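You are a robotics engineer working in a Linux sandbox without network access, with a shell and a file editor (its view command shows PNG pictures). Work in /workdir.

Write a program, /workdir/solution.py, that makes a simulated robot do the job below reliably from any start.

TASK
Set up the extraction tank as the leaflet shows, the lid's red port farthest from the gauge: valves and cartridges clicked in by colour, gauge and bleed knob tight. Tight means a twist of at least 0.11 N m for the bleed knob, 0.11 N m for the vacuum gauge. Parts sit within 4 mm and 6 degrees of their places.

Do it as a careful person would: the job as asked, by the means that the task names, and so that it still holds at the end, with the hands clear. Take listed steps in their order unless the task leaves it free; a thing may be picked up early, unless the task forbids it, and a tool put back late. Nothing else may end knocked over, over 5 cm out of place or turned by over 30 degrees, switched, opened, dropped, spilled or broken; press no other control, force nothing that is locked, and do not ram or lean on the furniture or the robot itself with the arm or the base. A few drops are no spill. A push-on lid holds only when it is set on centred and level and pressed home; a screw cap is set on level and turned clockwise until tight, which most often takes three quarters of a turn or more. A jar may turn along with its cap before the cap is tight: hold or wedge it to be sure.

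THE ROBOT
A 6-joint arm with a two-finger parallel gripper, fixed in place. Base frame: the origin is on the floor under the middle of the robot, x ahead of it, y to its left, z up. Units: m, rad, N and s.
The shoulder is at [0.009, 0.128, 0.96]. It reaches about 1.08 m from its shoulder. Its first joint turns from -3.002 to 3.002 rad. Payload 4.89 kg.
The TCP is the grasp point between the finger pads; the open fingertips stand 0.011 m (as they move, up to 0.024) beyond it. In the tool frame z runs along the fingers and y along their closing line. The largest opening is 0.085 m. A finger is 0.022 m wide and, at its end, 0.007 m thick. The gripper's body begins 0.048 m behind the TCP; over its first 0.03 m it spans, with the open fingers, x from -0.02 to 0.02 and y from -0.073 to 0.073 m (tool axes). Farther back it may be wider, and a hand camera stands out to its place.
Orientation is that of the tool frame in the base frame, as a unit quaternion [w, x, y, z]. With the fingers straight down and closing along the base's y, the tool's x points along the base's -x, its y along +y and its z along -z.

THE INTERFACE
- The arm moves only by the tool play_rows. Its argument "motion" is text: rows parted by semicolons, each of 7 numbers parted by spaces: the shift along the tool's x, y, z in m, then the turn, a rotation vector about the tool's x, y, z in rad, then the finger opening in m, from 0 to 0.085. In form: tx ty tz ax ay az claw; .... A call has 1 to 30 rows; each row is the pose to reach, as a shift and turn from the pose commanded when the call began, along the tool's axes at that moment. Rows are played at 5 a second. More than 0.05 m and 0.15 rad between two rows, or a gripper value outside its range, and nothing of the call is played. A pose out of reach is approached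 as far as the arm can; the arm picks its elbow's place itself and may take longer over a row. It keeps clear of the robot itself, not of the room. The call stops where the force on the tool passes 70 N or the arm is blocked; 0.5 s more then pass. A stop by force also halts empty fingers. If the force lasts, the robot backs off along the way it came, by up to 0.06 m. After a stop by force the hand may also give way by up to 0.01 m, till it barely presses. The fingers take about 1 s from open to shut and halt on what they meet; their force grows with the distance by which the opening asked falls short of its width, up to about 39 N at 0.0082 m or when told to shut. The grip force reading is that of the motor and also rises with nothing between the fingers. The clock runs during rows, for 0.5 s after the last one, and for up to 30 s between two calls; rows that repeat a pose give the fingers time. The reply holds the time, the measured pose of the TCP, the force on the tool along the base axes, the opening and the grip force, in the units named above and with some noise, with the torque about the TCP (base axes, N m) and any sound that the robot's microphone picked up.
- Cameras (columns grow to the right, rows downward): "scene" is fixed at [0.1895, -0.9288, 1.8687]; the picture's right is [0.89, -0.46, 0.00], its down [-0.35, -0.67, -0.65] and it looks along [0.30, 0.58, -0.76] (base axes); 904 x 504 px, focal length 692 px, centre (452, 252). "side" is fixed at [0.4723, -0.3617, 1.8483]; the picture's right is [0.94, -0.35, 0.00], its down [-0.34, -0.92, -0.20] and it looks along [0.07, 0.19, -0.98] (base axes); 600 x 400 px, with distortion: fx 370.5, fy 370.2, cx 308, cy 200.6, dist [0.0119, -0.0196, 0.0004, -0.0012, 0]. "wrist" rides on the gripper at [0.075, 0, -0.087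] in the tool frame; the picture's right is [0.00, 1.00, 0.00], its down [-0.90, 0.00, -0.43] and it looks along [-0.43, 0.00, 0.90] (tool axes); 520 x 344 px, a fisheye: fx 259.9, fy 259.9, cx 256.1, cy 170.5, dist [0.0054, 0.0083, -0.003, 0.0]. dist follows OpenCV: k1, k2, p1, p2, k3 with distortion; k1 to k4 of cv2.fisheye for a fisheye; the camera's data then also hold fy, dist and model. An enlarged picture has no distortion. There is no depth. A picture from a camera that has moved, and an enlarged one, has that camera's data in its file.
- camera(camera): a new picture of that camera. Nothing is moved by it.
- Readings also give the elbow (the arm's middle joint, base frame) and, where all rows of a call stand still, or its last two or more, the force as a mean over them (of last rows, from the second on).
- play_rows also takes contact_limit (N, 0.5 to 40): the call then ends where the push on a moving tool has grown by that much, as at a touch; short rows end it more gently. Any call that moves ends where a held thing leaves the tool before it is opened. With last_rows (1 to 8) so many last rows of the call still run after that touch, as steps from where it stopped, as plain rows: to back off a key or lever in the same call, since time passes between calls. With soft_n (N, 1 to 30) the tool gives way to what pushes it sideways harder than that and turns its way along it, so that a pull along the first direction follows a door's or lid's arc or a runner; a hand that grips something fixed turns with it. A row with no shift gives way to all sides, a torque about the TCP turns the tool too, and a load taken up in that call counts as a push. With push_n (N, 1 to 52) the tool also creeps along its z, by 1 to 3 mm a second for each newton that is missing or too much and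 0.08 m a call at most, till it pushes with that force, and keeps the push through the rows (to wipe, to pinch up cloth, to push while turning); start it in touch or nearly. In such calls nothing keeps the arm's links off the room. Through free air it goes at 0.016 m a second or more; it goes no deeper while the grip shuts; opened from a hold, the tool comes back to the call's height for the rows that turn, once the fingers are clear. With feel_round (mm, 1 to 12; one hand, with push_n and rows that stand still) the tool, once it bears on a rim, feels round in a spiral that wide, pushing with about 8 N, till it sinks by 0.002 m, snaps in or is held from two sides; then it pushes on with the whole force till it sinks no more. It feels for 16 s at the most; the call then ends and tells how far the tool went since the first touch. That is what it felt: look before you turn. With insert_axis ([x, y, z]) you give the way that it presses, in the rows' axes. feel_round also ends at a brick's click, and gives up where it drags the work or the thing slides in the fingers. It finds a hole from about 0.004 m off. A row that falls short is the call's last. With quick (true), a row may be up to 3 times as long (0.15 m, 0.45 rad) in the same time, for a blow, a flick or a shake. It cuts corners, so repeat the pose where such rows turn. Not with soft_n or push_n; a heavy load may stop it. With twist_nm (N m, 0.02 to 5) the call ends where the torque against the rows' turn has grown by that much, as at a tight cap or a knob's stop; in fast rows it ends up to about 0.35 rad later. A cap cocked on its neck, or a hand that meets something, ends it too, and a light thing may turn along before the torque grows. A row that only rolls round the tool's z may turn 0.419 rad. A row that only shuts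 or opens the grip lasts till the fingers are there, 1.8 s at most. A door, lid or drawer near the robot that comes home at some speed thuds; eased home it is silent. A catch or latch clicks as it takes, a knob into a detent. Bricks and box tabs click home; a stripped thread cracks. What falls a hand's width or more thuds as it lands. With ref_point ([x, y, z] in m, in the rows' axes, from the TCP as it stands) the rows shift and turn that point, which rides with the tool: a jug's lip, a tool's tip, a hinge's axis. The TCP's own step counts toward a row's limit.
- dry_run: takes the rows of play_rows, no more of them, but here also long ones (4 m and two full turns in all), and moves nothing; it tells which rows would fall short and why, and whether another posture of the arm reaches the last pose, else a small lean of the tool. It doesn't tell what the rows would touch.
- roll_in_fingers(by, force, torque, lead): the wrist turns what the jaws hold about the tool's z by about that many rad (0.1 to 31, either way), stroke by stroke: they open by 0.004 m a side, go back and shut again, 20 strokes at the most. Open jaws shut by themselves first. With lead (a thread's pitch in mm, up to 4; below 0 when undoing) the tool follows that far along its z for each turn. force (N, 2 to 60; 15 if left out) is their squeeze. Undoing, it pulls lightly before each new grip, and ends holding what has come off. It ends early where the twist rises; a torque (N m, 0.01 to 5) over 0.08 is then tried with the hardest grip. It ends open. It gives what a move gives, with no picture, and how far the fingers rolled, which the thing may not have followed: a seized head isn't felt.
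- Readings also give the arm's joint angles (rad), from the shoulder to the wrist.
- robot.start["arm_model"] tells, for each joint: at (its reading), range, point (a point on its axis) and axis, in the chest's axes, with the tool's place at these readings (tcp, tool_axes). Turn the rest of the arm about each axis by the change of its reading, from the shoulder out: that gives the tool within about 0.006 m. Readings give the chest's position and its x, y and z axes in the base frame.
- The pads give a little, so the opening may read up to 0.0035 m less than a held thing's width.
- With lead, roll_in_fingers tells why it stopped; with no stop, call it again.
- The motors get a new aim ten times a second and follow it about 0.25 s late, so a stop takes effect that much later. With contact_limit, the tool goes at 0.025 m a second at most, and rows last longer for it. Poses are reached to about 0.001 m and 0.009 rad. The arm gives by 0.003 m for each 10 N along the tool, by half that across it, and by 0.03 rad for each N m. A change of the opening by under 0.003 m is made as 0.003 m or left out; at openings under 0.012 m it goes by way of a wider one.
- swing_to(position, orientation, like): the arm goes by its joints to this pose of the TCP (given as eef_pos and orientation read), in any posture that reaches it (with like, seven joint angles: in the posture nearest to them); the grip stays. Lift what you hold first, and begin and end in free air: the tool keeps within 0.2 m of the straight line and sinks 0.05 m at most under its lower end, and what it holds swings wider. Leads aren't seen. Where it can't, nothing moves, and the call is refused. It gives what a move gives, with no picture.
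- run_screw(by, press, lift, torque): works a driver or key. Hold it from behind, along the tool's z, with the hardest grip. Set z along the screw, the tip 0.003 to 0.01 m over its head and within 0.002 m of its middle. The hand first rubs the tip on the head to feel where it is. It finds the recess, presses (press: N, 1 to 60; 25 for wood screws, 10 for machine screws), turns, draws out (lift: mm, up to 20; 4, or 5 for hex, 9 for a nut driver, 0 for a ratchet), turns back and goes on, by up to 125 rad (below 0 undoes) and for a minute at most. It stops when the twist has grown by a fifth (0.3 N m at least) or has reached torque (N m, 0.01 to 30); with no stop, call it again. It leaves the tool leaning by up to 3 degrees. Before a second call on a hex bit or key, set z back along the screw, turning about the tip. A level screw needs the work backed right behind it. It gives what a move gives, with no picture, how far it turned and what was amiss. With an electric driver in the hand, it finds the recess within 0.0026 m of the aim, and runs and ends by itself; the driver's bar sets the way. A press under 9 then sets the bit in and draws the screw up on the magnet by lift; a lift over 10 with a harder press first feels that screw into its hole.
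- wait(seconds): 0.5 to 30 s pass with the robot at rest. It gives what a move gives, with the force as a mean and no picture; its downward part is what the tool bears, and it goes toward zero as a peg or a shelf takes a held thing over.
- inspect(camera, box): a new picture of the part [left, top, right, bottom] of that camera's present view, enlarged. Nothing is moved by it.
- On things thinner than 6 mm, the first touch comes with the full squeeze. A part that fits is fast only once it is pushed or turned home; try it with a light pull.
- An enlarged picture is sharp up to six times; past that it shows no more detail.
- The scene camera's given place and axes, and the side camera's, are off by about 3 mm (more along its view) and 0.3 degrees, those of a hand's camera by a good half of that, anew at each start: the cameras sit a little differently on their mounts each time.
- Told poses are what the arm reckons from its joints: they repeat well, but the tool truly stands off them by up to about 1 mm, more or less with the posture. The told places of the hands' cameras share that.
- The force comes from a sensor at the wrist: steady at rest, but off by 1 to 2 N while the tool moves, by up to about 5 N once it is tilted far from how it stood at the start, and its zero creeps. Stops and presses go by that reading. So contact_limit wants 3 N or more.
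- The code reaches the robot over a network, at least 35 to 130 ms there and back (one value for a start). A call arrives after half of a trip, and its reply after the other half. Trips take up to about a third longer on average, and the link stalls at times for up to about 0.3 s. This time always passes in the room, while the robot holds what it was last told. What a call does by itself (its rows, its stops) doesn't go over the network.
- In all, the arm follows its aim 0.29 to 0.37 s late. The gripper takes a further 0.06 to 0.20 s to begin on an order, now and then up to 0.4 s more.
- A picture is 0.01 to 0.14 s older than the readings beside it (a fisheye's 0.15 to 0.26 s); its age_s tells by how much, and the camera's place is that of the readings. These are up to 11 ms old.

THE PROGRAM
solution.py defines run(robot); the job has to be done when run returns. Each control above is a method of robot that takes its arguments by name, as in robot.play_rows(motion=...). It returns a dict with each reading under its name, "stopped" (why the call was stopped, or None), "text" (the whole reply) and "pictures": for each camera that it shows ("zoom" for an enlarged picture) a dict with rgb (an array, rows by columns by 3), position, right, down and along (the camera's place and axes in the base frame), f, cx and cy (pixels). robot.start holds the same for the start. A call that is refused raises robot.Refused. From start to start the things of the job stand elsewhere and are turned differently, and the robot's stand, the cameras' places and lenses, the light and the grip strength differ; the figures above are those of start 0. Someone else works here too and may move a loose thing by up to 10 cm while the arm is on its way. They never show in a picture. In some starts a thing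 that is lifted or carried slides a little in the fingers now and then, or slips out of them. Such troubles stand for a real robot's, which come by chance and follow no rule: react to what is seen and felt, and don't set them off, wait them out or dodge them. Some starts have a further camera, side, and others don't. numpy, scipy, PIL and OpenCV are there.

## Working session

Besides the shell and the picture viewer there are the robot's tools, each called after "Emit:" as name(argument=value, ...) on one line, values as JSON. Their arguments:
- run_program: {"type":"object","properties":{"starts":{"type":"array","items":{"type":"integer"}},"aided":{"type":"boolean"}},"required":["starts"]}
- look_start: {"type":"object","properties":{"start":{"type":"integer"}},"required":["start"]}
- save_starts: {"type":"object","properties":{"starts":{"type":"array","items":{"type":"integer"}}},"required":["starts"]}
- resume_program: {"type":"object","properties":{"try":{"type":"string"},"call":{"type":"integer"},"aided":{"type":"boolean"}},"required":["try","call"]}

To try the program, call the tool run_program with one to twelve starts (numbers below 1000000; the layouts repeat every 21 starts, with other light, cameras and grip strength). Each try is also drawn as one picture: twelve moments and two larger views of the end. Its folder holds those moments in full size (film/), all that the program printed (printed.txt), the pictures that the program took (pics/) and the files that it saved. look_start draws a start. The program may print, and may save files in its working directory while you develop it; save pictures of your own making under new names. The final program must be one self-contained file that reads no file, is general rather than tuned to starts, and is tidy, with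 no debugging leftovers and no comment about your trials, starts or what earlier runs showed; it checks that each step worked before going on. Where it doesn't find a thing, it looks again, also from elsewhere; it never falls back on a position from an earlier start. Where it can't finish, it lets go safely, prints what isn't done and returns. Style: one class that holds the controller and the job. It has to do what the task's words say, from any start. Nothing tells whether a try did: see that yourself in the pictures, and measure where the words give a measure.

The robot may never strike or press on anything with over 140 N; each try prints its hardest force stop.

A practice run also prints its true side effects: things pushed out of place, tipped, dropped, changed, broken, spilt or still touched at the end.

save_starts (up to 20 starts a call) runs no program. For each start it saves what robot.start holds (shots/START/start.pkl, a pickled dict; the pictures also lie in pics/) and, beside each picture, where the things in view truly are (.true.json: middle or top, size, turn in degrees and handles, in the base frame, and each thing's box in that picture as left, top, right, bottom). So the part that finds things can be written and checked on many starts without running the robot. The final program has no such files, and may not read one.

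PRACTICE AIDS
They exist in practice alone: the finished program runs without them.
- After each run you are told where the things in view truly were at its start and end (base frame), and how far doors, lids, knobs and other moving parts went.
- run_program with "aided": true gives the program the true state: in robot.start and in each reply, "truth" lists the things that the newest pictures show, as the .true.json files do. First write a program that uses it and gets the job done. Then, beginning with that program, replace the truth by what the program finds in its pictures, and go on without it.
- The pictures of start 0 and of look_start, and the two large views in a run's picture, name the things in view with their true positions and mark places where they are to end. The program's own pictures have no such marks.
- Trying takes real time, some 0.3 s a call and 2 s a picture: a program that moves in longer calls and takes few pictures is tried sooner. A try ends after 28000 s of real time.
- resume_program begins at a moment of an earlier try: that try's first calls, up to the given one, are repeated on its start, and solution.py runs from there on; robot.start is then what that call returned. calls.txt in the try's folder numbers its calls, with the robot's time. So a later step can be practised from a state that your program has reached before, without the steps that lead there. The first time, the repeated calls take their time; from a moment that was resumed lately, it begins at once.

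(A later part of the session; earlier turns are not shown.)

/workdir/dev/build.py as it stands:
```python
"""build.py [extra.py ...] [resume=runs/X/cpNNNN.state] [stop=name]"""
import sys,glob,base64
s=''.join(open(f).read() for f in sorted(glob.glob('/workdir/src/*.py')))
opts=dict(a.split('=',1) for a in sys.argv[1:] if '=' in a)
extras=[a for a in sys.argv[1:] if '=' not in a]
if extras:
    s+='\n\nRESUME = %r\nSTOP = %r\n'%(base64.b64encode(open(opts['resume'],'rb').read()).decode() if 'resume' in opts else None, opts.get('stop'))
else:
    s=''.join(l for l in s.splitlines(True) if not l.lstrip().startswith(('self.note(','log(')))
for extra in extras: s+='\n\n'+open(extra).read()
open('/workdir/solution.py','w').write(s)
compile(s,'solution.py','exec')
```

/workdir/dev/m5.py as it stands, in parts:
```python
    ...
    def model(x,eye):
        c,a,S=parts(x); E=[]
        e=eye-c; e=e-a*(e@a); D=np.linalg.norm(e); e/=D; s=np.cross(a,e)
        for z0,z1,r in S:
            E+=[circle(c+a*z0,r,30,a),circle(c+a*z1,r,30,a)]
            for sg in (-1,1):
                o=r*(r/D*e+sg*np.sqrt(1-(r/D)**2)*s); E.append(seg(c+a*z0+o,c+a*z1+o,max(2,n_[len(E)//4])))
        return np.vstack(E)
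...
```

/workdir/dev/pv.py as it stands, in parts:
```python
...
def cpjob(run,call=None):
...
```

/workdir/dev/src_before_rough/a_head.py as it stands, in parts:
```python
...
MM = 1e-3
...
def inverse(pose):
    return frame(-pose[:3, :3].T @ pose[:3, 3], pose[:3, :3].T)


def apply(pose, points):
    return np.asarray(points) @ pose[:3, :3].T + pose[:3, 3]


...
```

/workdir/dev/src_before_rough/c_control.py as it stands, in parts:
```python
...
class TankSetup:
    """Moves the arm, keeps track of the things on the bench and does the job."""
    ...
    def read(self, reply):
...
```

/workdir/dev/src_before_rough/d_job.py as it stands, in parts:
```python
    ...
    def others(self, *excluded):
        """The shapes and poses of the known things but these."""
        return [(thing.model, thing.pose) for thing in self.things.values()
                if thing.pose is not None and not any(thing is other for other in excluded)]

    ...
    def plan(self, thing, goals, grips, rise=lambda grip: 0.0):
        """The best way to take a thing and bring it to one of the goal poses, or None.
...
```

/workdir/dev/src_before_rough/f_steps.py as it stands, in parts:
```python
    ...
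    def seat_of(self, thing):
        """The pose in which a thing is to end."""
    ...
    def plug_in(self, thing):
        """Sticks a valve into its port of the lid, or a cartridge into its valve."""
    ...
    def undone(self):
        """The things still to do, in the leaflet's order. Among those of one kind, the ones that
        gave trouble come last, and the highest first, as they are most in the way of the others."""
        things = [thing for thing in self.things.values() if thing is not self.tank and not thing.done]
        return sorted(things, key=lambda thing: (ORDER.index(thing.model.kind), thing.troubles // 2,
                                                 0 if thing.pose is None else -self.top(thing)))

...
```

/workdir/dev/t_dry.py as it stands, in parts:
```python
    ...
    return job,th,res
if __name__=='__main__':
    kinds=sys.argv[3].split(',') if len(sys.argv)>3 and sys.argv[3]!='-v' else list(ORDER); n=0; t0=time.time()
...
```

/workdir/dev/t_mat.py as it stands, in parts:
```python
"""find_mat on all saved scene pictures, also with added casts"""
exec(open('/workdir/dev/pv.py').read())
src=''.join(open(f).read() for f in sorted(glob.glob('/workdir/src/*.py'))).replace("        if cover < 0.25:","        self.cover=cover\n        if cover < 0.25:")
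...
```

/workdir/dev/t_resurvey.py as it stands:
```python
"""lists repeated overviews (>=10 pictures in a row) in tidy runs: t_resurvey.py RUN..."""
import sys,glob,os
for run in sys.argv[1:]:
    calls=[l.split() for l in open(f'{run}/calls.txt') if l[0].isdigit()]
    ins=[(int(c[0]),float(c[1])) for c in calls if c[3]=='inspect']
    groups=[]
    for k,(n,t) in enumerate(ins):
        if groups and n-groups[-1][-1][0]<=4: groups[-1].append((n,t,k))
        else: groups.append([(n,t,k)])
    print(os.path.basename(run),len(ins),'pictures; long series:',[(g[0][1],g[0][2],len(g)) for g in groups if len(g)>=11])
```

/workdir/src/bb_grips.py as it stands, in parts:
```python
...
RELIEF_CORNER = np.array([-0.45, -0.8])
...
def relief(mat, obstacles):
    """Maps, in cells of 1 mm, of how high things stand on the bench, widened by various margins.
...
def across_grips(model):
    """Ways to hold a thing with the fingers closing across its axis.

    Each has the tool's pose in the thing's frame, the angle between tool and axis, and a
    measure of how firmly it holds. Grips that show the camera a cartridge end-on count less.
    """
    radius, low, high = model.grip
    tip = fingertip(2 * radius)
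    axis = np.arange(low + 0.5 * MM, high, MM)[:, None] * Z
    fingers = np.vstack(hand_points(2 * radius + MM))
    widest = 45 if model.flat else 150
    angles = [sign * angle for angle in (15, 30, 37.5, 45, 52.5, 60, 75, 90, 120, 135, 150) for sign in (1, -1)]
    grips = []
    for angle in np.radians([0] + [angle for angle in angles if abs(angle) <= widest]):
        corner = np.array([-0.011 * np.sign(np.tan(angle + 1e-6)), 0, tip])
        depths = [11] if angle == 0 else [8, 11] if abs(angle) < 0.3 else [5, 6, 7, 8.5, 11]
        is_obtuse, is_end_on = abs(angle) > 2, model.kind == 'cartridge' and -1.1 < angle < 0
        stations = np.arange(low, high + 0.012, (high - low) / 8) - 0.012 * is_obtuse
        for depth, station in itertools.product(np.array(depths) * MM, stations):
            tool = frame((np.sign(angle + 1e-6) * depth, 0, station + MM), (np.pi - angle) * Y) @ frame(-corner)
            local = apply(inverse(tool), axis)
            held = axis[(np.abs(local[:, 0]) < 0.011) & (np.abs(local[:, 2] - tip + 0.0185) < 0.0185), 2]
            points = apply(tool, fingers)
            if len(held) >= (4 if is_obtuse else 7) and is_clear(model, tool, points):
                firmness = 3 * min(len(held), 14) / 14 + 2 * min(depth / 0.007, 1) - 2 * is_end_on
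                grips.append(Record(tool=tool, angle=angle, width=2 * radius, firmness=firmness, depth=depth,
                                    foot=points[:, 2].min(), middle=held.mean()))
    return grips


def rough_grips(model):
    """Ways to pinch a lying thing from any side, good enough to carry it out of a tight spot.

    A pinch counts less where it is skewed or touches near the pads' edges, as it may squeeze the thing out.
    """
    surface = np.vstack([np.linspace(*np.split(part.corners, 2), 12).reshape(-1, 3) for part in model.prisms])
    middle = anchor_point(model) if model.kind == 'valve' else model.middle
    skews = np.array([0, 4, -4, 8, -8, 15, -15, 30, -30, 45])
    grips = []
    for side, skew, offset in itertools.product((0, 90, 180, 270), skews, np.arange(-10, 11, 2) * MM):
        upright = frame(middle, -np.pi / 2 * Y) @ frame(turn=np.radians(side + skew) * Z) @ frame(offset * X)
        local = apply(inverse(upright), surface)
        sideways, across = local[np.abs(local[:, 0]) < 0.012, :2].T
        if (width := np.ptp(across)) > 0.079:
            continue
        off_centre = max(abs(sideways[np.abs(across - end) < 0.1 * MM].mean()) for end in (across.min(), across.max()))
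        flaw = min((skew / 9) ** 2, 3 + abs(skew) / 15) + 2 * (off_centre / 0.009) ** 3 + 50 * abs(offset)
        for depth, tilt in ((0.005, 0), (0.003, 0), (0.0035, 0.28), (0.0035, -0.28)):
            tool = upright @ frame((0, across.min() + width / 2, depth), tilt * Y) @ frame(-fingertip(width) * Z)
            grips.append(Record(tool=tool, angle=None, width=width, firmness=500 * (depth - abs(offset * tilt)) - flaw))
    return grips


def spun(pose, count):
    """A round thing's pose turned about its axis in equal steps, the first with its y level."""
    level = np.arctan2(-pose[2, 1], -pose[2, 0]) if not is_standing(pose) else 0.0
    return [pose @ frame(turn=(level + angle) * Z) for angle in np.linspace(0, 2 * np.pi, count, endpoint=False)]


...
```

```bash
cd /workdir && head -12 dev/nv.py && cat > dev/t_rough.py <<'EOF'
"""planning-only: which rough grips are chosen for the parts as they lie at the start; t_rough.py part(0|1) [old]"""
src=open('/workdir/dev/t_dry.py').read().split("if __name__")[0]; exec(src)
if 'old' in sys.argv:
    s=open('/workdir/dev/src_before_rough/bb_grips.py').read(); exec(s[s.index('def rough_grips'):s.index('def spun')])
def take(s,plan):
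    ih=plan.in_hand; d=''
    if plan.grip.angle is None:
        ax=ih[:3,2]; d='rough(skew %.0f off %.0f w %.0f firm %.1f merit %.1f open %.0f)'%(np.degrees(np.arcsin(abs(ax[0]))),1e3*apply(ih,plan.thing.model.middle)[0],plan.grip.width*1e3,plan.grip.firmness,plan.take.merit,1e3*(plan.take.opening-plan.grip.width)/2)
    s.held=plan; plan.thing.pose=None; s.trace.append(f"{plan.thing.name}@{d or round(np.degrees(plan.grip.angle))}")
TankSetup.take=take
lay={}
for r in sorted(glob.glob('/workdir/runs/0[23][0-9]_start*')):
    if glob.glob(r+'/cp0055.state') and r.split('/')[-1]>'026': lay[int(r.split('start')[1])%21]=os.path.basename(r)
for k in sorted(lay)[int(sys.argv[1])::2]:
    job=cpjob(lay[k],55)
    while u:=job.undone():
        th=u[0]; job.trace=[]; job.held=None; t0=time.time(); res='ok'
        if th.model.kind in('valve','cartridge') and th.pose is not None:
            try: job.plug_in(th)
            except Done: pass
            except Trouble as e: res='FAIL '+str(e)
            if res!='ok' or any('rough' in t for t in job.trace): print(k,' '.join(job.trace),res,round(time.time()-t0),flush=True)
        job.held=None; th.pose=job.seat_of(th); th.placed=th.done=True
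EOF
(OMP_NUM_THREADS=1 OPENBLAS_NUM_THREADS=1 timeout 560 python3 dev/t_rough.py 0 > /tmp/r0.txt 2>&1 & OMP_NUM_THREADS=1 OPENBLAS_NUM_THREADS=1 timeout 560 python3 dev/t_rough.py 1 > /tmp/r1.txt 2>&1; wait); cat /tmp/r0.txt /tmp/r1.txt | cut -c1-200
```

```text
"""load saved note pickles"""
import sys,glob,pickle,zlib
exec(''.join(open(f).read() for f in sorted(glob.glob('/workdir/src/*.py'))))
np.set_printoptions(suppress=True,precision=2,linewidth=160)
MODELS={'tank': TANK, 'lid': LID, 'vial holder': HOLDER, 'vacuum gauge': GAUGE,'bleed knob':KNOB}
MODELS.update({f'{c} cartridge': cartridge_shape(c) for c in LID_PORTS}); MODELS.update({f'{c} valve': valve_shape(c) for c in LID_PORTS})
MODELS.update({f'vial {n}':VIAL for n in range(1,5)})
def nload(path,gains=None):
    if not path.endswith('.pkl'):
        run,n=path.split(':'); path=glob.glob(f'/workdir/runs/{run}*/n{int(n):03d}_*.pkl')[0] if '_' not in run else glob.glob(f'/workdir/runs/{run}/n{int(n):03d}_*.pkl')[0]
    d=Record(**pickle.load(open(path,'rb'))); vs=[]
    for v in d.views:
0 yellow valve@rough(skew 8 off 9 w 37 firm -0.4 merit 2.9 open 9)>lie yellow valve@-53 ok 8
0 red valve@rough(skew 4 off -3 w 37 firm 1.9 merit 3.0 open 6)>lie red valve@-53 ok 8
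2 blue cartridge@rough(skew 0 off 0 w 74 firm 2.5 merit 2.9 open 6)>lie blue cartridge@53 ok 9
4 blue valve@rough(skew 8 off 9 w 37 firm -0.4 merit 2.9 open 9)>lie blue valve@-53 ok 8
4 red cartridge@rough(skew 0 off 0 w 74 firm 2.5 merit 2.9 open 6)>lie red cartridge@53 ok 9
6 red valve@rough(skew 4 off 3 w 37 firm 1.9 merit 3.0 open 6)>lie red valve@45 ok 8
6 red cartridge@rough(skew 15 off -0 w 75 firm -1.5 merit 3.0 open 5)>lie red cartridge@53 ok 10
10 blue valve@rough(skew 0 off 4 w 36 firm 2.1 merit 3.5 open 9)>lie blue valve@-53 ok 8
10 green cartridge@rough(skew 0 off 6 w 74 firm 1.6 merit 3.0 open 6)>lie green cartridge@53 ok 9
12 blue valve@rough(skew 0 off 8 w 36 firm 0.7 merit 3.0 open 6)>lie blue valve@45 ok 7
12 red valve@rough(skew 8 off -7 w 37 firm 0.6 merit 3.0 open 9)>lie red valve@45 ok 7
14 yellow valve@rough(skew 0 off 4 w 36 firm 2.1 merit 2.9 open 9)>lie yellow valve@45 ok 7
14 green valve@rough(skew 0 off 0 w 36 firm 2.5 merit 3.4 open 9)>lie green valve@45 ok 8
14 red valve@rough(skew 15 off -7 w 38 firm -1.1 merit 2.0 open 6)>lie red valve@45 ok 8
14 red cartridge@rough(skew 0 off 4 w 74 firm 2.1 merit 3.0 open 6)>lie red cartridge@53 ok 9
14 blue cartridge@rough(skew 8 off -2 w 75 firm 0.9 merit 3.0 open 5)>lie blue cartridge@53 ok 9
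16 blue valve@rough(skew 0 off 4 w 36 firm 2.1 merit 3.4 open 9)>lie blue valve@-53 ok 8
16 red valve@rough(skew 45 off -11 w 23 firm -3.9 merit 3.0 open 9)>lie red valve@45 ok 10
18 blue cartridge@rough(skew 0 off -4 w 74 firm 2.1 merit 2.9 open 6)>lie blue cartridge@53 ok 8
18 red cartridge@rough(skew 0 off -2 w 74 firm 2.4 merit 2.9 open 6)>lie red cartridge@53 ok 9
1 yellow valve@rough(skew 4 off 3 w 37 firm 1.9 merit 3.5 open 9)>lie yellow valve@38 ok 7
1 red cartridge@rough(skew 0 off -4 w 74 firm 2.1 merit 2.9 open 6)>lie red cartridge@53 ok 8
1 blue cartridge@rough(skew 8 off 2 w 75 firm 0.9 merit 1.9 open 5)>lie blue cartridge@53 ok 9
5 yellow valve@rough(skew 4 off -3 w 37 firm 1.9 merit 3.4 open 9)>lie yellow valve@45 ok 7
5 red valve@rough(skew 0 off -0 w 36 firm 2.5 merit 3.4 open 9)>lie red valve@-60 ok 9
5 red cartridge@rough(skew 0 off -2 w 74 firm 2.4 merit 2.8 open 6)>lie red cartridge@53 ok 10
5 blue cartridge@rough(skew 0 off 0 w 74 firm 2.5 merit 2.9 open 6)>lie blue cartridge@53 ok 10
7 blue valve@rough(skew 0 off -2 w 36 firm 2.4 merit 3.4 open 9)>lie blue valve@-53 ok 8
9 blue valve@rough(skew 0 off 8 w 36 firm 0.7 merit 2.9 open 9)>lie blue valve@-53 ok 8
9 red valve@rough(skew 8 off -9 w 37 firm -0.4 merit 2.9 open 4)>lie red valve@-53 ok 9
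9 blue cartridge@rough(skew 4 off 2 w 75 firm 1.8 merit 2.9 open 5)>lie blue cartridge@53 ok 10
11 red cartridge@rough(skew 8 off 2 w 75 firm 0.9 merit 1.9 open 5)>lie red cartridge@45 ok 9
13 green cartridge@rough(skew 0 off -0 w 74 firm 2.5 merit 2.9 open 6)>lie green cartridge@53 ok 10
13 blue cartridge@rough(skew 0 off 4 w 74 firm 2.1 merit 2.9 open 6)>lie blue cartridge@53 ok 9
15 blue cartridge@rough(skew 8 off 2 w 75 firm 1.6 merit 2.9 open 5)>lie blue cartridge@53 ok 9
17 blue valve@rough(skew 0 off 8 w 36 firm 0.7 merit 3.0 open 9)>lie blue valve@-53 ok 8
17 green cartridge@rough(skew 8 off -10 w 75 firm -0.6 merit 2.5 open 5)>lie green cartridge@45 ok 9
17 blue cartridge@rough(skew 8 off -2 w 75 firm 1.6 merit 2.9 open 5)>lie blue cartridge@53 ok 9
19 red valve@rough(skew 8 off 7 w 37 firm 0.6 merit 3.0 open 9)>lie red valve@45 ok 7
19 yellow valve@rough(skew 0 off 4 w 36 firm 2.1 merit 3.4 open 9)>lie yellow valve@-45 ok 6
19 blue cartridge@rough(skew 8 off 2 w 75 firm 0.9 merit 1.9 open 5)>lie blue cartridge@53 ok 9
```

```bash
cd /workdir && cat > dev/t_map.py <<'EOF'
exec(open('/workdir/dev/pv.py').read())
lay={}
for r in sorted(glob.glob('/workdir/runs/0[23][0-9]_start*')):
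    if glob.glob(r+'/cp0055.state') and r.split('/')[-1]>'026': lay[int(r.split('start')[1])%21]=os.path.basename(r)
ims=[]
for k,n in ((6,'red cartridge'),(14,'red valve'),(16,'red valve'),(17,'green cartridge')):
    job=cpjob(lay[k],55); th=job.things[n]
    for t in job.undone():
        if t is th: break
        t.pose=job.seat_of(t); t.placed=t.done=True
    g=relief(job.mat,job.others()); c=np.int32((apply(inverse(job.mat)@th.pose,th.model.middle)[:2]-RELIEF_CORNER)/MM)
    h=g.heights[1][c[0]-70:c[0]+70,c[1]-70:c[1]+70]
    im=cv2.applyColorMap(np.uint8(np.clip((h+0.008)/0.04,0,1)*255),cv2.COLORMAP_VIRIDIS)[::-1,::-1]
    im=cv2.resize(im,None,fx=3,fy=3,interpolation=0); cv2.putText(im,f'{k} {n}',(5,20),0,0.6,(255,255,255),1); ims.append(im)
cv2.imwrite('/tmp/map.png',np.hstack(ims))
EOF
python3 dev/t_map.py
```

```text
(no output)
```

View /tmp/map.png

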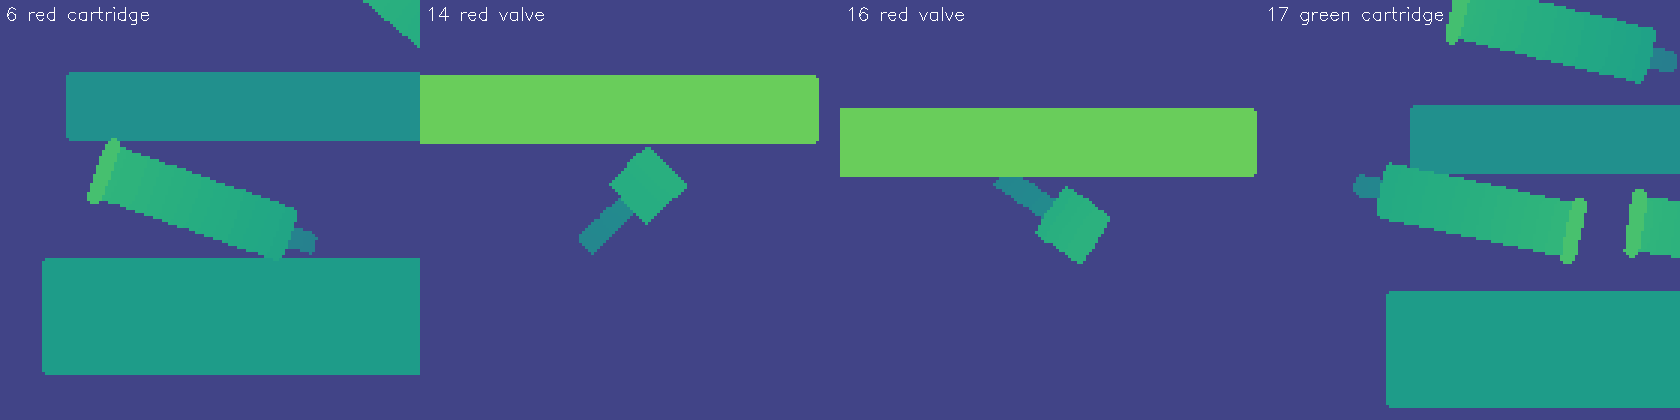

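```bash
cd /workdir && sed -i 's/skews = np.array(\[0, 4, -4, 8, -8, 15, -15, 30, -30, 45\])/skews = 0, 4, -4, 8, -8, 11, -11, 15, -15, 30, -30, 45/' src/bb_grips.py && sed -i 's/^for k in sorted(lay)\[int(sys.argv\[1\])::2\]:/for k in ([int(a) for a in sys.argv[2:] if a.isdigit()] or sorted(lay))[int(sys.argv[1])::2]:/' dev/t_rough.py && (OMP_NUM_THREADS=1 OPENBLAS_NUM_THREADS=1 timeout 560 python3 dev/t_rough.py 0 6 14 16 17 0 9 > /tmp/r0.txt 2>&1 & OMP_NUM_THREADS=1 OPENBLAS_NUM_THREADS=1 timeout 560 python3 dev/t_rough.py 1 6 14 16 17 0 9 > /tmp/r1.txt 2>&1; wait); cat /tmp/r0.txt /tmp/r1.txt | cut -c1-200
```

```text
6 red valve@rough(skew 4 off 3 w 37 firm 1.9 merit 3.0 open 6)>lie red valve@45 ok 8
6 red cartridge@rough(skew 11 off 2 w 75 firm -0.1 merit 2.0 open 4)>lie red cartridge@53 ok 9
16 blue valve@rough(skew 0 off 4 w 36 firm 2.1 merit 3.4 open 9)>lie blue valve@-53 ok 8
16 red valve@rough(skew 45 off -11 w 23 firm -3.9 merit 3.0 open 9)>lie red valve@45 ok 10
0 yellow valve@rough(skew 11 off 6 w 37 firm 0.3 merit 2.9 open 6)>lie yellow valve@-53 ok 8
0 red valve@rough(skew 4 off -3 w 37 firm 1.9 merit 3.0 open 6)>lie red valve@-53 ok 7
14 yellow valve@rough(skew 0 off 4 w 36 firm 2.1 merit 2.9 open 9)>lie yellow valve@45 ok 7
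14 green valve@rough(skew 0 off 0 w 36 firm 2.5 merit 3.4 open 9)>lie green valve@45 ok 7
14 red valve@rough(skew 15 off -7 w 38 firm -1.1 merit 2.0 open 6)>lie red valve@45 ok 8
14 red cartridge@rough(skew 0 off 4 w 74 firm 2.1 merit 3.0 open 6)>lie red cartridge@53 ok 9
14 blue cartridge@rough(skew 8 off -2 w 75 firm 0.9 merit 3.0 open 5)>lie blue cartridge@53 ok 9
17 blue valve@rough(skew 0 off 8 w 36 firm 0.7 merit 3.0 open 9)>lie blue valve@-53 ok 8
17 green cartridge@rough(skew 8 off -10 w 75 firm -0.6 merit 2.5 open 5)>lie green cartridge@45 ok 10
17 blue cartridge@rough(skew 8 off -2 w 75 firm 1.6 merit 2.9 open 5)>lie blue cartridge@53 ok 9
9 blue valve@rough(skew 0 off 8 w 36 firm 0.7 merit 2.9 open 9)>lie blue valve@-53 ok 7
9 red valve@rough(skew 11 off -8 w 37 firm -0.4 merit 2.9 open 6)>lie red valve@45 ok 8
9 blue cartridge@rough(skew 4 off 2 w 75 firm 1.8 merit 2.9 open 5)>lie blue cartridge@53 ok 10
```

```bash
cd /workdir; (OMP_NUM_THREADS=1 OPENBLAS_NUM_THREADS=1 timeout 570 python3 dev/t_dry.py 0 70 > /tmp/r0.txt 2>&1 & OMP_NUM_THREADS=1 OPENBLAS_NUM_THREADS=1 timeout 570 python3 dev/t_dry.py 100 70 valve,cartridge > /tmp/r1.txt 2>&1; wait); cat /tmp/r0.txt /tmp/r1.txt | cut -c1-200
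```

```text
ok 60 time 430
ok 62 time 284
```

```bash
cd /workdir && python3 dev/build.py && wc -l solution.py && awk 'length>120{print FILENAME": "FNR": "length}' solution.py; grep -nE "trial|note\(|log\(|truth|open\(|pickle" solution.py; python3 -m pyflakes solution.py 2>&1 | head; cp solution.py dev/final_v2.py
```

```text
1859 solution.py
python3.13: No module named pyflakes
```

Emit:
run_program(starts=[114,115,116,117,118,119,120,121,122,123])

```text
start 114: the program ran to its end; ended at 1937 s after 1148 calls; force stops 0; side effects: none; picture: runs/038_start114/film.png
truly, at the start (base frame, m): vial holder middle [0.577, 0.418, 0.781], turned 90.0 degrees; collecting vial middle [0.687, -0.001, 0.776], turned -131.0 degrees; collecting vial middle [0.62, 0.01, 0.776], turned -30.0 degrees; collecting vial middle [0.564, -0.246, 0.776], turned -89.0 degrees; collecting vial middle [0.601, -0.062, 0.776], turned 34.0 degrees; tank lid middle [0.767, 0.35, 0.776], turned -90.0 degrees; red flow valve middle [0.647, 0.302, 0.756], turned -134.0 degrees; red cartridge middle [0.667, -0.162, 0.788], turned -90.0 degrees; yellow flow valve middle [0.677, 0.428, 0.768], turned -90.0 degrees; yellow cartridge middle [0.667, -0.266, 0.788], turned -90.0 degrees; green flow valve middle [0.711, 0.195, 0.756], turned -58.0 degrees; green cartridge middle [0.712, -0.097, 0.757], turned -147.0 degrees; blue flow valve middle [0.698, 0.359, 0.756], turned -93.0 degrees; blue cartridge middle [0.634, -0.228, 0.757], turned -81.0 degrees; bleed knob middle [0.732, -0.296, 0.761], turned 33.0 degrees; vacuum gauge middle [0.747, -0.16, 0.772], turned -90.0 degrees
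truly, at the end (base frame, m): vial holder middle [0.793, 0.099, 0.789], turned 90.0 degrees; collecting vial middle [0.793, 0.131, 0.787], turned -161.0 degrees; collecting vial middle [0.793, 0.067, 0.787], turned -60.0 degrees; collecting vial middle [0.793, 0.171, 0.787], turned 16.0 degrees; collecting vial middle [0.793, 0.027, 0.787], turned -27.0 degrees; tank lid middle [0.792, 0.099, 0.842], turned -90.0 degrees; red flow valve middle [0.792, 0.171, 0.836], turned 152.0 degrees; red cartridge middle [0.792, 0.171, 0.882], turned -60.0 degrees; yellow flow valve middle [0.792, 0.131, 0.836], turned -75.0 degrees; yellow cartridge middle [0.792, 0.131, 0.882], turned -60.0 degrees; green flow valve middle [0.792, 0.067, 0.836], turned -52.0 degrees; green cartridge middle [0.792, 0.067, 0.882], turned -169.0 degrees; blue flow valve middle [0.792, 0.028, 0.836], turned -41.0 degrees; blue cartridge middle [0.793, 0.028, 0.882], turned -172.0 degrees; bleed knob middle [0.765, -0.03, 0.801], turned 4.0 degrees; vacuum gauge middle [0.809, -0.031, 0.809], turned -125.0 degrees
The tank is set up.

start 115: the program ran to its end; ended at 2078 s after 1161 calls; force stops 0; side effects: none; picture: runs/038_start115/film.png
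truly, at the start (base frame, m): vial holder middle [0.588, 0.4, 0.781], turned -100.0 degrees; collecting vial middle [0.714, 0.005, 0.776], turned -94.0 degrees; collecting vial middle [0.691, 0.107, 0.776], turned -99.0 degrees; collecting vial middle [0.584, 0.145, 0.776], turned 48.0 degrees; collecting vial middle [0.591, 0.049, 0.776], turned 36.0 degrees; tank lid middle [0.767, 0.45, 0.776], turned -90.0 degrees; red flow valve middle [0.677, 0.424, 0.768], turned -90.0 degrees; red cartridge middle [0.703, -0.065, 0.776], turned 104.0 degrees; yellow flow valve middle [0.691, 0.552, 0.756], turned 68.0 degrees; yellow cartridge middle [0.713, -0.136, 0.763], turned -145.0 degrees; green flow valve middle [0.709, 0.316, 0.756], turned 131.0 degrees; green cartridge middle [0.628, -0.039, 0.757], turned 174.0 degrees; blue flow valve middle [0.703, 0.488, 0.756], turned 5.0 degrees; blue cartridge middle [0.538, -0.088, 0.749], turned 179.0 degrees; bleed knob middle [0.73, -0.181, 0.761], turned -57.0 degrees; vacuum gauge middle [0.747, -0.06, 0.772], turned -90.0 degrees
truly, at the end (base frame, m): vial holder middle [0.794, 0.2, 0.789], turned -90.0 degrees; collecting vial middle [0.795, 0.232, 0.787], turned -34.0 degrees; collecting vial middle [0.794, 0.128, 0.787], turned -175.0 degrees; collecting vial middle [0.795, 0.168, 0.787], turned 93.0 degrees; collecting vial middle [0.794, 0.271, 0.787], turned 110.0 degrees; tank lid middle [0.795, 0.202, 0.842], turned -91.0 degrees; red flow valve middle [0.796, 0.274, 0.836], turned -45.0 degrees; red cartridge middle [0.796, 0.274, 0.882], turned -132.0 degrees; yellow flow valve middle [0.795, 0.234, 0.836], turned 98.0 degrees; yellow cartridge middle [0.795, 0.234, 0.882], turned -154.0 degrees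; green flow valve middle [0.794, 0.17, 0.836], turned -160.0 degrees; green cartridge middle [0.794, 0.17, 0.882], turned -170.0 degrees; blue flow valve middle [0.794, 0.13, 0.836], turned -26.0 degrees; blue cartridge middle [0.794, 0.13, 0.882], turned -57.0 degrees; bleed knob middle [0.766, 0.071, 0.801], turned -57.0 degrees; vacuum gauge middle [0.81, 0.07, 0.809], turned -158.0 degrees
The tank is set up.

start 116: the program ran to its end; ended at 2063 s after 1174 calls; force stops 0; side effects: none; picture: runs/038_start116/film.png
truly, at the start (base frame, m): vial holder middle [0.653, 0.377, 0.781], turned -97.0 degrees; collecting vial middle [0.706, -0.093, 0.776], turned 100.0 degrees; collecting vial middle [0.704, -0.05, 0.776], turned 17.0 degrees; collecting vial middle [0.64, 0.02, 0.776], turned -153.0 degrees; collecting vial middle [0.617, -0.334, 0.776], turned 50.0 degrees; tank lid middle [0.817, 0.3, 0.776], turned -90.0 degrees; red flow valve middle [0.693, 0.21, 0.756], turned 93.0 degrees; red cartridge middle [0.741, -0.215, 0.757], turned 20.0 degrees; yellow flow valve middle [0.727, 0.378, 0.768], turned -90.0 degrees; yellow cartridge middle [0.781, -0.333, 0.756], turned 18.0 degrees; green flow valve middle [0.725, 0.145, 0.756], turned 63.0 degrees; green cartridge middle [0.697, -0.142, 0.757], turned -24.0 degrees; blue flow valve middle [0.727, 0.326, 0.768], turned -90.0 degrees; blue cartridge middle [0.717, -0.264, 0.788], turned -90.0 degrees; bleed knob middle [0.797, -0.29, 0.764], turned -90.0 degrees; vacuum gauge middle [0.826, -0.223, 0.769], turned -117.0 degrees
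truly, at the end (base frame, m): vial holder middle [0.844, 0.048, 0.789], turned -90.0 degrees; collecting vial middle [0.843, 0.016, 0.787], turned 70.0 degrees; collecting vial middle [0.844, 0.08, 0.787], turned 2.0 degrees; collecting vial middle [0.844, -0.024, 0.787], turned 147.0 degrees; collecting vial middle [0.844, 0.12, 0.787], turned 20.0 degrees; tank lid middle [0.844, 0.049, 0.842], turned -91.0 degrees; red flow valve middle [0.845, 0.121, 0.836], turned 146.0 degrees; red cartridge middle [0.845, 0.121, 0.882], turned 172.0 degrees; yellow flow valve middle [0.845, 0.081, 0.836], turned -151.0 degrees; yellow cartridge middle [0.845, 0.081, 0.882], turned -170.0 degrees; green flow valve middle [0.844, 0.017, 0.836], turned -42.0 degrees; green cartridge middle [0.844, 0.017, 0.882], turned 78.0 degrees; blue flow valve middle [0.843, -0.023, 0.836], turned -123.0 degrees; blue cartridge middle [0.843, -0.023, 0.882], turned -60.0 degrees; bleed knob middle [0.816, -0.082, 0.801], turned -100.0 degrees; vacuum gauge middle [0.86, -0.082, 0.809], turned -150.0 degrees
The tank is set up.

start 117: the program ran to its end; ended at 1890 s after 1083 calls; force stops 0; side effects: none; picture: runs/038_start117/film.png
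truly, at the start (base frame, m): vial holder middle [0.554, -0.346, 0.781], turned 47.0 degrees; collecting vial middle [0.599, -0.443, 0.776], turned 96.0 degrees; collecting vial middle [0.462, -0.577, 0.776], turned 73.0 degrees; collecting vial middle [0.283, -0.694, 0.776], turned 5.0 degrees; collecting vial middle [0.4, -0.622, 0.776], turned -78.0 degrees; tank lid middle [0.754, -0.401, 0.776], turned -135.0 degrees; red flow valve middle [0.648, -0.352, 0.757], turned -44.0 degrees; red cartridge middle [0.347, -0.715, 0.757], turned -50.0 degrees; yellow flow valve middle [0.772, -0.264, 0.751], turned 80.0 degrees; yellow cartridge middle [0.204, -0.807, 0.752], turned -124.0 degrees; green flow valve middle [0.636, -0.392, 0.768], turned -135.0 degrees; green cartridge middle [0.397, -0.692, 0.757], turned -4.0 degrees; blue flow valve middle [0.759, -0.296, 0.757], turned 125.0 degrees; blue cartridge middle [0.308, -0.76, 0.757], turned -55.0 degrees; bleed knob middle [0.287, -0.85, 0.761], turned -58.0 degrees; vacuum gauge middle [0.38, -0.747, 0.772], turned -135.0 degrees
truly, at the end (base frame, m): vial holder middle [0.596, -0.597, 0.789], turned 45.0 degrees; collecting vial middle [0.573, -0.62, 0.787], turned 50.0 degrees; collecting vial middle [0.619, -0.574, 0.787], turned 43.0 degrees; collecting vial middle [0.545, -0.648, 0.787], turned -10.0 degrees; collecting vial middle [0.647, -0.547, 0.787], turned -123.0 degrees; tank lid middle [0.594, -0.597, 0.842], turned -136.0 degrees; red flow valve middle [0.646, -0.547, 0.836], turned 172.0 degrees; red cartridge middle [0.646, -0.547, 0.882], turned 123.0 degrees; yellow flow valve middle [0.617, -0.575, 0.836], turned -159.0 degrees; yellow cartridge middle [0.617, -0.575, 0.882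], turned 146.0 degrees; green flow valve middle [0.571, -0.619, 0.836], turned 180.0 degrees; green cartridge middle [0.571, -0.619, 0.882], turned 84.0 degrees; blue flow valve middle [0.543, -0.647, 0.836], turned 127.0 degrees; blue cartridge middle [0.544, -0.647, 0.882], turned -162.0 degrees; bleed knob middle [0.484, -0.669, 0.801], turned -60.0 degrees; vacuum gauge middle [0.515, -0.701, 0.809], turned -163.0 degrees
The tank is set up.

start 118: the program ran to its end; ended at 1983 s after 1155 calls; force stops 0; side effects: none; picture: runs/038_start118/film.png
truly, at the start (base frame, m): vial holder middle [0.639, 0.11, 0.781], turned -84.0 degrees; collecting vial middle [0.652, -0.174, 0.776], turned 26.0 degrees; collecting vial middle [0.728, -0.178, 0.776], turned 128.0 degrees; collecting vial middle [0.622, -0.251, 0.776], turned 81.0 degrees; collecting vial middle [0.698, -0.268, 0.776], turned -178.0 degrees; tank lid middle [0.817, 0.15, 0.776], turned -90.0 degrees; red flow valve middle [0.727, 0.124, 0.768], turned -90.0 degrees; red cartridge middle [0.717, -0.362, 0.788], turned -90.0 degrees; yellow flow valve middle [0.727, 0.228, 0.768], turned -90.0 degrees; yellow cartridge middle [0.754, -0.482, 0.757], turned -175.0 degrees; green flow valve middle [0.706, 0.012, 0.756], turned 29.0 degrees; green cartridge middle [0.683, -0.319, 0.757], turned 92.0 degrees; blue flow valve middle [0.727, 0.176, 0.768], turned -90.0 degrees; blue cartridge middle [0.741, -0.402, 0.757], turned 87.0 degrees; bleed knob middle [0.821, -0.528, 0.753], turned -5.0 degrees; vacuum gauge middle [0.786, -0.338, 0.769], turned 127.0 degrees
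truly, at the end (base frame, m): vial holder middle [0.843, -0.1, 0.789], turned -91.0 degrees; collecting vial middle [0.843, -0.069, 0.787], turned -5.0 degrees; collecting vial middle [0.842, -0.172, 0.787], turned 98.0 degrees; collecting vial middle [0.844, -0.028, 0.787], turned 35.0 degrees; collecting vial middle [0.842, -0.133, 0.787], turned 167.0 degrees; tank lid middle [0.842, -0.1, 0.842], turned -90.0 degrees; red flow valve middle [0.842, -0.028, 0.836], turned -105.0 degrees; red cartridge middle [0.842, -0.028, 0.882], turned -108.0 degrees; yellow flow valve middle [0.842, -0.068, 0.836], turned 179.0 degrees; yellow cartridge middle [0.842, -0.068, 0.882], turned -169.0 degrees; green flow valve middle [0.842, -0.132, 0.836], turned -70.0 degrees; green cartridge middle [0.842, -0.132, 0.882], turned 131.0 degrees; blue flow valve middle [0.841, -0.172, 0.836], turned -105.0 degrees; blue cartridge middle [0.841, -0.172, 0.882], turned -153.0 degrees; bleed knob middle [0.816, -0.231, 0.801], turned -7.0 degrees; vacuum gauge middle [0.86, -0.231, 0.809], turned 94.0 degrees
The tank is set up.

start 119: the program ran to its end; ended at 2113 s after 1224 calls; force stops 0; side effects: none; picture: runs/038_start119/film.png
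truly, at the start (base frame, m): vial holder middle [0.769, -0.143, 0.781], turned -131.0 degrees; collecting vial middle [0.61, -0.475, 0.776], turned 6.0 degrees; collecting vial middle [0.641, -0.26, 0.776], turned 63.0 degrees; collecting vial middle [0.419, -0.555, 0.776], turned 75.0 degrees; collecting vial middle [0.617, -0.334, 0.776], turned 53.0 degrees; tank lid middle [1.06, -0.198, 0.771], turned -143.0 degrees; red flow valve middle [0.862, -0.12, 0.756], turned 179.0 degrees; red cartridge middle [0.557, -0.493, 0.757], turned 141.0 degrees; yellow flow valve middle [0.979, -0.093, 0.756], turned -12.0 degrees; yellow cartridge middle [0.428, -0.611, 0.75], turned 153.0 degrees; green flow valve middle [0.826, -0.252, 0.756], turned -79.0 degrees; green cartridge middle [0.567, -0.386, 0.757], turned 139.0 degrees; blue flow valve middle [0.921, -0.107, 0.768], turned -135.0 degrees; blue cartridge middle [0.499, -0.473, 0.757], turned 111.0 degrees; bleed knob middle [0.535, -0.592, 0.764], turned -135.0 degrees; vacuum gauge middle [0.592, -0.535, 0.772], turned -135.0 degrees
truly, at the end (base frame, m): vial holder middle [0.808, -0.385, 0.789], turned -135.0 degrees; collecting vial middle [0.757, -0.436, 0.787], turned 81.0 degrees; collecting vial middle [0.831, -0.362, 0.787], turned 94.0 degrees; collecting vial middle [0.785, -0.407, 0.787], turned 150.0 degrees; collecting vial middle [0.859, -0.334, 0.787], turned 129.0 degrees; tank lid middle [0.808, -0.385, 0.842], turned -135.0 degrees; red flow valve middle [0.859, -0.334, 0.836], turned 154.0 degrees; red cartridge middle [0.859, -0.334, 0.882], turned 139.0 degrees; yellow flow valve middle [0.831, -0.362, 0.836], turned 172.0 degrees; yellow cartridge middle [0.832, -0.362, 0.882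], turned 161.0 degrees; green flow valve middle [0.786, -0.407, 0.836], turned -132.0 degrees; green cartridge middle [0.786, -0.407, 0.882], turned 116.0 degrees; blue flow valve middle [0.757, -0.436, 0.836], turned -104.0 degrees; blue cartridge middle [0.757, -0.436, 0.882], turned 142.0 degrees; bleed knob middle [0.697, -0.457, 0.801], turned -162.0 degrees; vacuum gauge middle [0.728, -0.488, 0.809], turned 172.0 degrees
The tank is set up.

start 120: the program ran to its end; ended at 2096 s after 1227 calls; force stops 0; side effects: none; picture: runs/038_start120/film.png
truly, at the start (base frame, m): vial holder middle [0.652, 0.295, 0.781], turned -90.0 degrees; collecting vial middle [0.766, -0.252, 0.776], turned -95.0 degrees; collecting vial middle [0.708, -0.039, 0.776], turned -72.0 degrees; collecting vial middle [0.75, -0.038, 0.776], turned 179.0 degrees; collecting vial middle [0.63, -0.389, 0.75], turned 3.0 degrees; tank lid middle [0.817, 0.3, 0.776], turned -90.0 degrees; red flow valve middle [0.727, 0.274, 0.768], turned -90.0 degrees; red cartridge middle [0.71, -0.127, 0.757], turned 149.0 degrees; yellow flow valve middle [0.759, 0.382, 0.756], turned 133.0 degrees; yellow cartridge middle [0.76, -0.29, 0.757], turned 48.0 degrees; green flow valve middle [0.704, 0.155, 0.756], turned 109.0 degrees; green cartridge middle [0.764, -0.085, 0.757], turned 100.0 degrees; blue flow valve middle [0.727, 0.326, 0.768], turned -90.0 degrees; blue cartridge middle [0.683, -0.231, 0.757], turned 77.0 degrees; bleed knob middle [0.805, -0.333, 0.761], turned 119.0 degrees; vacuum gauge middle [0.802, -0.179, 0.769], turned -97.0 degrees
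truly, at the end (base frame, m): vial holder middle [0.843, 0.049, 0.789], turned -91.0 degrees; collecting vial middle [0.843, 0.017, 0.787], turned -111.0 degrees; collecting vial middle [0.842, -0.023, 0.787], turned -117.0 degrees; collecting vial middle [0.844, 0.081, 0.787], turned 149.0 degrees; collecting vial middle [0.844, 0.121, 0.787], turned 8.0 degrees; tank lid middle [0.843, 0.049, 0.842], turned -90.0 degrees; red flow valve middle [0.843, 0.121, 0.836], turned 179.0 degrees; red cartridge middle [0.843, 0.121, 0.882], turned 109.0 degrees; yellow flow valve middle [0.843, 0.081, 0.836], turned 97.0 degrees; yellow cartridge middle [0.843, 0.081, 0.882], turned 125.0 degrees; green flow valve middle [0.843, 0.017, 0.836], turned -145.0 degrees; green cartridge middle [0.843, 0.017, 0.882], turned 169.0 degrees; blue flow valve middle [0.842, -0.023, 0.836], turned -123.0 degrees; blue cartridge middle [0.842, -0.023, 0.882], turned -178.0 degrees; bleed knob middle [0.817, -0.081, 0.801], turned 105.0 degrees; vacuum gauge middle [0.861, -0.081, 0.809], turned -142.0 degrees
The tank is set up.

start 121: the program ran to its end; ended at 1998 s after 1121 calls; force stops 0; side effects: none; picture: runs/038_start121/film.png
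truly, at the start (base frame, m): vial holder middle [0.652, 0.295, 0.781], turned -90.0 degrees; collecting vial middle [0.614, -0.161, 0.776], turned -99.0 degrees; collecting vial middle [0.754, -0.091, 0.776], turned -65.0 degrees; collecting vial middle [0.688, -0.09, 0.776], turned 12.0 degrees; collecting vial middle [0.635, -0.04, 0.776], turned 50.0 degrees; tank lid middle [0.817, 0.3, 0.776], turned -90.0 degrees; red flow valve middle [0.705, 0.28, 0.756], turned -33.0 degrees; red cartridge middle [0.751, -0.227, 0.757], turned 161.0 degrees; yellow flow valve middle [0.727, 0.378, 0.768], turned -90.0 degrees; yellow cartridge middle [0.728, -0.395, 0.749], turned -102.0 degrees; green flow valve middle [0.766, 0.15, 0.756], turned -55.0 degrees; green cartridge middle [0.769, -0.151, 0.757], turned 95.0 degrees; blue flow valve middle [0.751, 0.344, 0.757], turned 7.0 degrees; blue cartridge middle [0.717, -0.264, 0.788], turned -90.0 degrees; bleed knob middle [0.819, -0.376, 0.753], turned -113.0 degrees; vacuum gauge middle [0.797, -0.21, 0.772], turned -90.0 degrees
truly, at the end (base frame, m): vial holder middle [0.841, 0.051, 0.789], turned -90.0 degrees; collecting vial middle [0.842, 0.123, 0.787], turned -145.0 degrees; collecting vial middle [0.841, -0.022, 0.787], turned -125.0 degrees; collecting vial middle [0.841, 0.019, 0.787], turned -19.0 degrees; collecting vial middle [0.841, 0.082, 0.787], turned 20.0 degrees; tank lid middle [0.842, 0.052, 0.842], turned -90.0 degrees; red flow valve middle [0.842, 0.124, 0.836], turned -71.0 degrees; red cartridge middle [0.842, 0.124, 0.882], turned -169.0 degrees; yellow flow valve middle [0.842, 0.084, 0.836], turned -152.0 degrees; yellow cartridge middle [0.842, 0.084, 0.882], turned -170.0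 degrees; green flow valve middle [0.842, 0.02, 0.836], turned -124.0 degrees; green cartridge middle [0.842, 0.02, 0.882], turned 168.0 degrees; blue flow valve middle [0.842, -0.02, 0.836], turned -143.0 degrees; blue cartridge middle [0.842, -0.02, 0.882], turned -60.0 degrees; bleed knob middle [0.816, -0.079, 0.801], turned -128.0 degrees; vacuum gauge middle [0.86, -0.079, 0.809], turned -117.0 degrees
The tank is set up.

start 122: the program ran to its end; ended at 2224 s after 1281 calls; force stops 0; side effects: none; picture: runs/038_start122/film.png
truly, at the start (base frame, m): vial holder middle [0.682, -0.067, 0.781], turned 160.0 degrees; collecting vial middle [0.646, -0.154, 0.776], turned 77.0 degrees; collecting vial middle [0.789, -0.297, 0.776], turned -120.0 degrees; collecting vial middle [0.723, -0.237, 0.776], turned -62.0 degrees; collecting vial middle [0.892, -0.42, 0.776], turned 106.0 degrees; tank lid middle [0.817, 0.15, 0.776], turned -90.0 degrees; red flow valve middle [0.718, 0.038, 0.756], turned -40.0 degrees; red cartridge middle [0.751, -0.35, 0.757], turned -24.0 degrees; yellow flow valve middle [0.723, 0.254, 0.756], turned 111.0 degrees; yellow cartridge middle [0.719, -0.51, 0.754], turned -155.0 degrees; green flow valve middle [0.651, 0.021, 0.757], turned -14.0 degrees; green cartridge middle [0.694, -0.318, 0.757], turned -2.0 degrees; blue flow valve middle [0.75, 0.153, 0.756], turned 10.0 degrees; blue cartridge middle [0.684, -0.41, 0.757], turned -18.0 degrees; bleed knob middle [0.816, -0.491, 0.761], turned 64.0 degrees; vacuum gauge middle [0.843, -0.375, 0.769], turned -88.0 degrees
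truly, at the end (base frame, m): vial holder middle [0.844, -0.102, 0.789], turned 90.0 degrees; collecting vial middle [0.843, -0.069, 0.787], turned 61.0 degrees; collecting vial middle [0.844, -0.134, 0.787], turned -135.0 degrees; collecting vial middle [0.843, -0.03, 0.787], turned -109.0 degrees; collecting vial middle [0.844, -0.174, 0.787], turned 60.0 degrees; tank lid middle [0.843, -0.1, 0.842], turned -90.0 degrees; red flow valve middle [0.843, -0.028, 0.836], turned -43.0 degrees; red cartridge middle [0.843, -0.028, 0.882], turned -170.0 degrees; yellow flow valve middle [0.843, -0.068, 0.836], turned 163.0 degrees; yellow cartridge middle [0.843, -0.068, 0.882], turned -175.0 degrees; green flow valve middle [0.843, -0.132, 0.836], turned -111.0 degrees; green cartridge middle [0.843, -0.132, 0.882], turned 123.0 degrees; blue flow valve middle [0.843, -0.172, 0.836], turned 161.0 degrees; blue cartridge middle [0.843, -0.172, 0.882], turned 178.0 degrees; bleed knob middle [0.816, -0.231, 0.801], turned 58.0 degrees; vacuum gauge middle [0.86, -0.231, 0.809], turned -117.0 degrees
The tank is set up.

start 123: the program ran to its end; ended at 2018 s after 1182 calls; force stops 2, the hardest at 70 N; side effects: none; picture: runs/038_start123/film.png
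truly, at the start (base frame, m): vial holder middle [0.517, 0.231, 0.781], turned 89.0 degrees; collecting vial middle [0.58, -0.003, 0.776], turned 76.0 degrees; collecting vial middle [0.548, 0.072, 0.776], turned 159.0 degrees; collecting vial middle [0.676, -0.008, 0.776], turned -172.0 degrees; collecting vial middle [0.546, -0.297, 0.776], turned -124.0 degrees; tank lid middle [0.717, 0.35, 0.776], turned -90.0 degrees; red flow valve middle [0.584, 0.31, 0.756], turned 149.0 degrees; red cartridge middle [0.593, -0.158, 0.757], turned 89.0 degrees; yellow flow valve middle [0.621, 0.453, 0.756], turned 115.0 degrees; yellow cartridge middle [0.617, -0.266, 0.788], turned -90.0 degrees; green flow valve middle [0.621, 0.227, 0.756], turned -28.0 degrees; green cartridge middle [0.485, -0.073, 0.749], turned -172.0 degrees; blue flow valve middle [0.627, 0.376, 0.768], turned -90.0 degrees; blue cartridge middle [0.517, -0.186, 0.757], turned 91.0 degrees; bleed knob middle [0.674, -0.259, 0.761], turned 146.0 degrees; vacuum gauge middle [0.695, -0.128, 0.769], turned 99.0 degrees
truly, at the end (base frame, m): vial holder middle [0.745, 0.098, 0.789], turned 89.0 degrees; collecting vial middle [0.746, 0.17, 0.787], turned 165.0 degrees; collecting vial middle [0.744, 0.066, 0.787], turned 145.0 degrees; collecting vial middle [0.745, 0.026, 0.787], turned -140.0 degrees; tank lid middle [0.747, 0.098, 0.842], turned -90.0 degrees; red flow valve middle [0.747, 0.17, 0.836], turned 157.0 degrees; red cartridge middle [0.747, 0.17, 0.882], turned 153.0 degrees; yellow flow valve middle [0.747, 0.13, 0.836], turned -164.0 degrees; yellow cartridge middle [0.747, 0.13, 0.882], turned -46.0 degrees; green flow valve middle [0.747, 0.066, 0.836], turned -46.0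 degrees; green cartridge middle [0.747, 0.066, 0.882], turned -56.0 degrees; blue flow valve middle [0.746, 0.026, 0.836], turned -125.0 degrees; blue cartridge middle [0.746, 0.026, 0.882], turned 153.0 degrees; bleed knob middle [0.719, -0.032, 0.801], turned 132.0 degrees; vacuum gauge middle [0.763, -0.032, 0.809], turned 61.0 degrees; glass tank middle [0.746, 0.064, 0.788], turned -90.0 degrees
The tank is set up.
```

```bash
cd /workdir; python3 dev/t_resurvey.py runs/038_start*; cat dev/sheet.py; ls runs/038_start123/pics | grep -c png; grep -v "s \(play_rows\|wait\|inspect\|camera\)$" runs/038_start123/calls.txt | head
```

```text
038_start114 152 pictures; long series: [(4.1, 0, 22)]
038_start115 152 pictures; long series: [(5.2, 0, 22)]
038_start116 155 pictures; long series: [(5.1, 0, 22)]
038_start117 142 pictures; long series: [(5.7, 0, 22)]
038_start118 152 pictures; long series: [(5.6, 0, 22)]
038_start119 167 pictures; long series: [(5.1, 0, 22)]
038_start120 169 pictures; long series: [(4.6, 0, 22)]
038_start121 147 pictures; long series: [(5.4, 0, 22)]
038_start122 185 pictures; long series: [(5.2, 0, 40)]
038_start123 167 pictures; long series: [(4.7, 0, 22), (1057.2, 79, 21)]
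"""sheet.py RUN out i j k ... : tiles of the run's zoom pictures by index (a-b for ranges)"""
import cv2,glob,os,sys,numpy as np
run,out=sys.argv[1:3]
calls=[l.split() for l in open(f'{run}/calls.txt') if l[0].isdigit()]
ins=[c for c in calls if c[3]=='inspect']
files=sorted(glob.glob(f'{run}/pics/*_zoom.png'),key=lambda f:int(os.path.basename(f).split('_')[0]))
idx=[]
for a in sys.argv[3:]:
    p=[int(v) for v in a.split('-')]; idx+=list(range(p[0],p[-1]+1))
tiles=[]
for k in idx:
    im=cv2.resize(cv2.imread(files[k]),(220,220),interpolation=cv2.INTER_AREA); cv2.putText(im,f'{k} c{ins[k][0]} {ins[k][1]}s',(4,16),0,0.5,(0,0,255),1); tiles.append(im)
while len(tiles)%7: tiles.append(tiles[0]*0)
cv2.imwrite(out,np.vstack([np.hstack(tiles[i:i+7]) for i in range(0,len(tiles),7)]))
171
```

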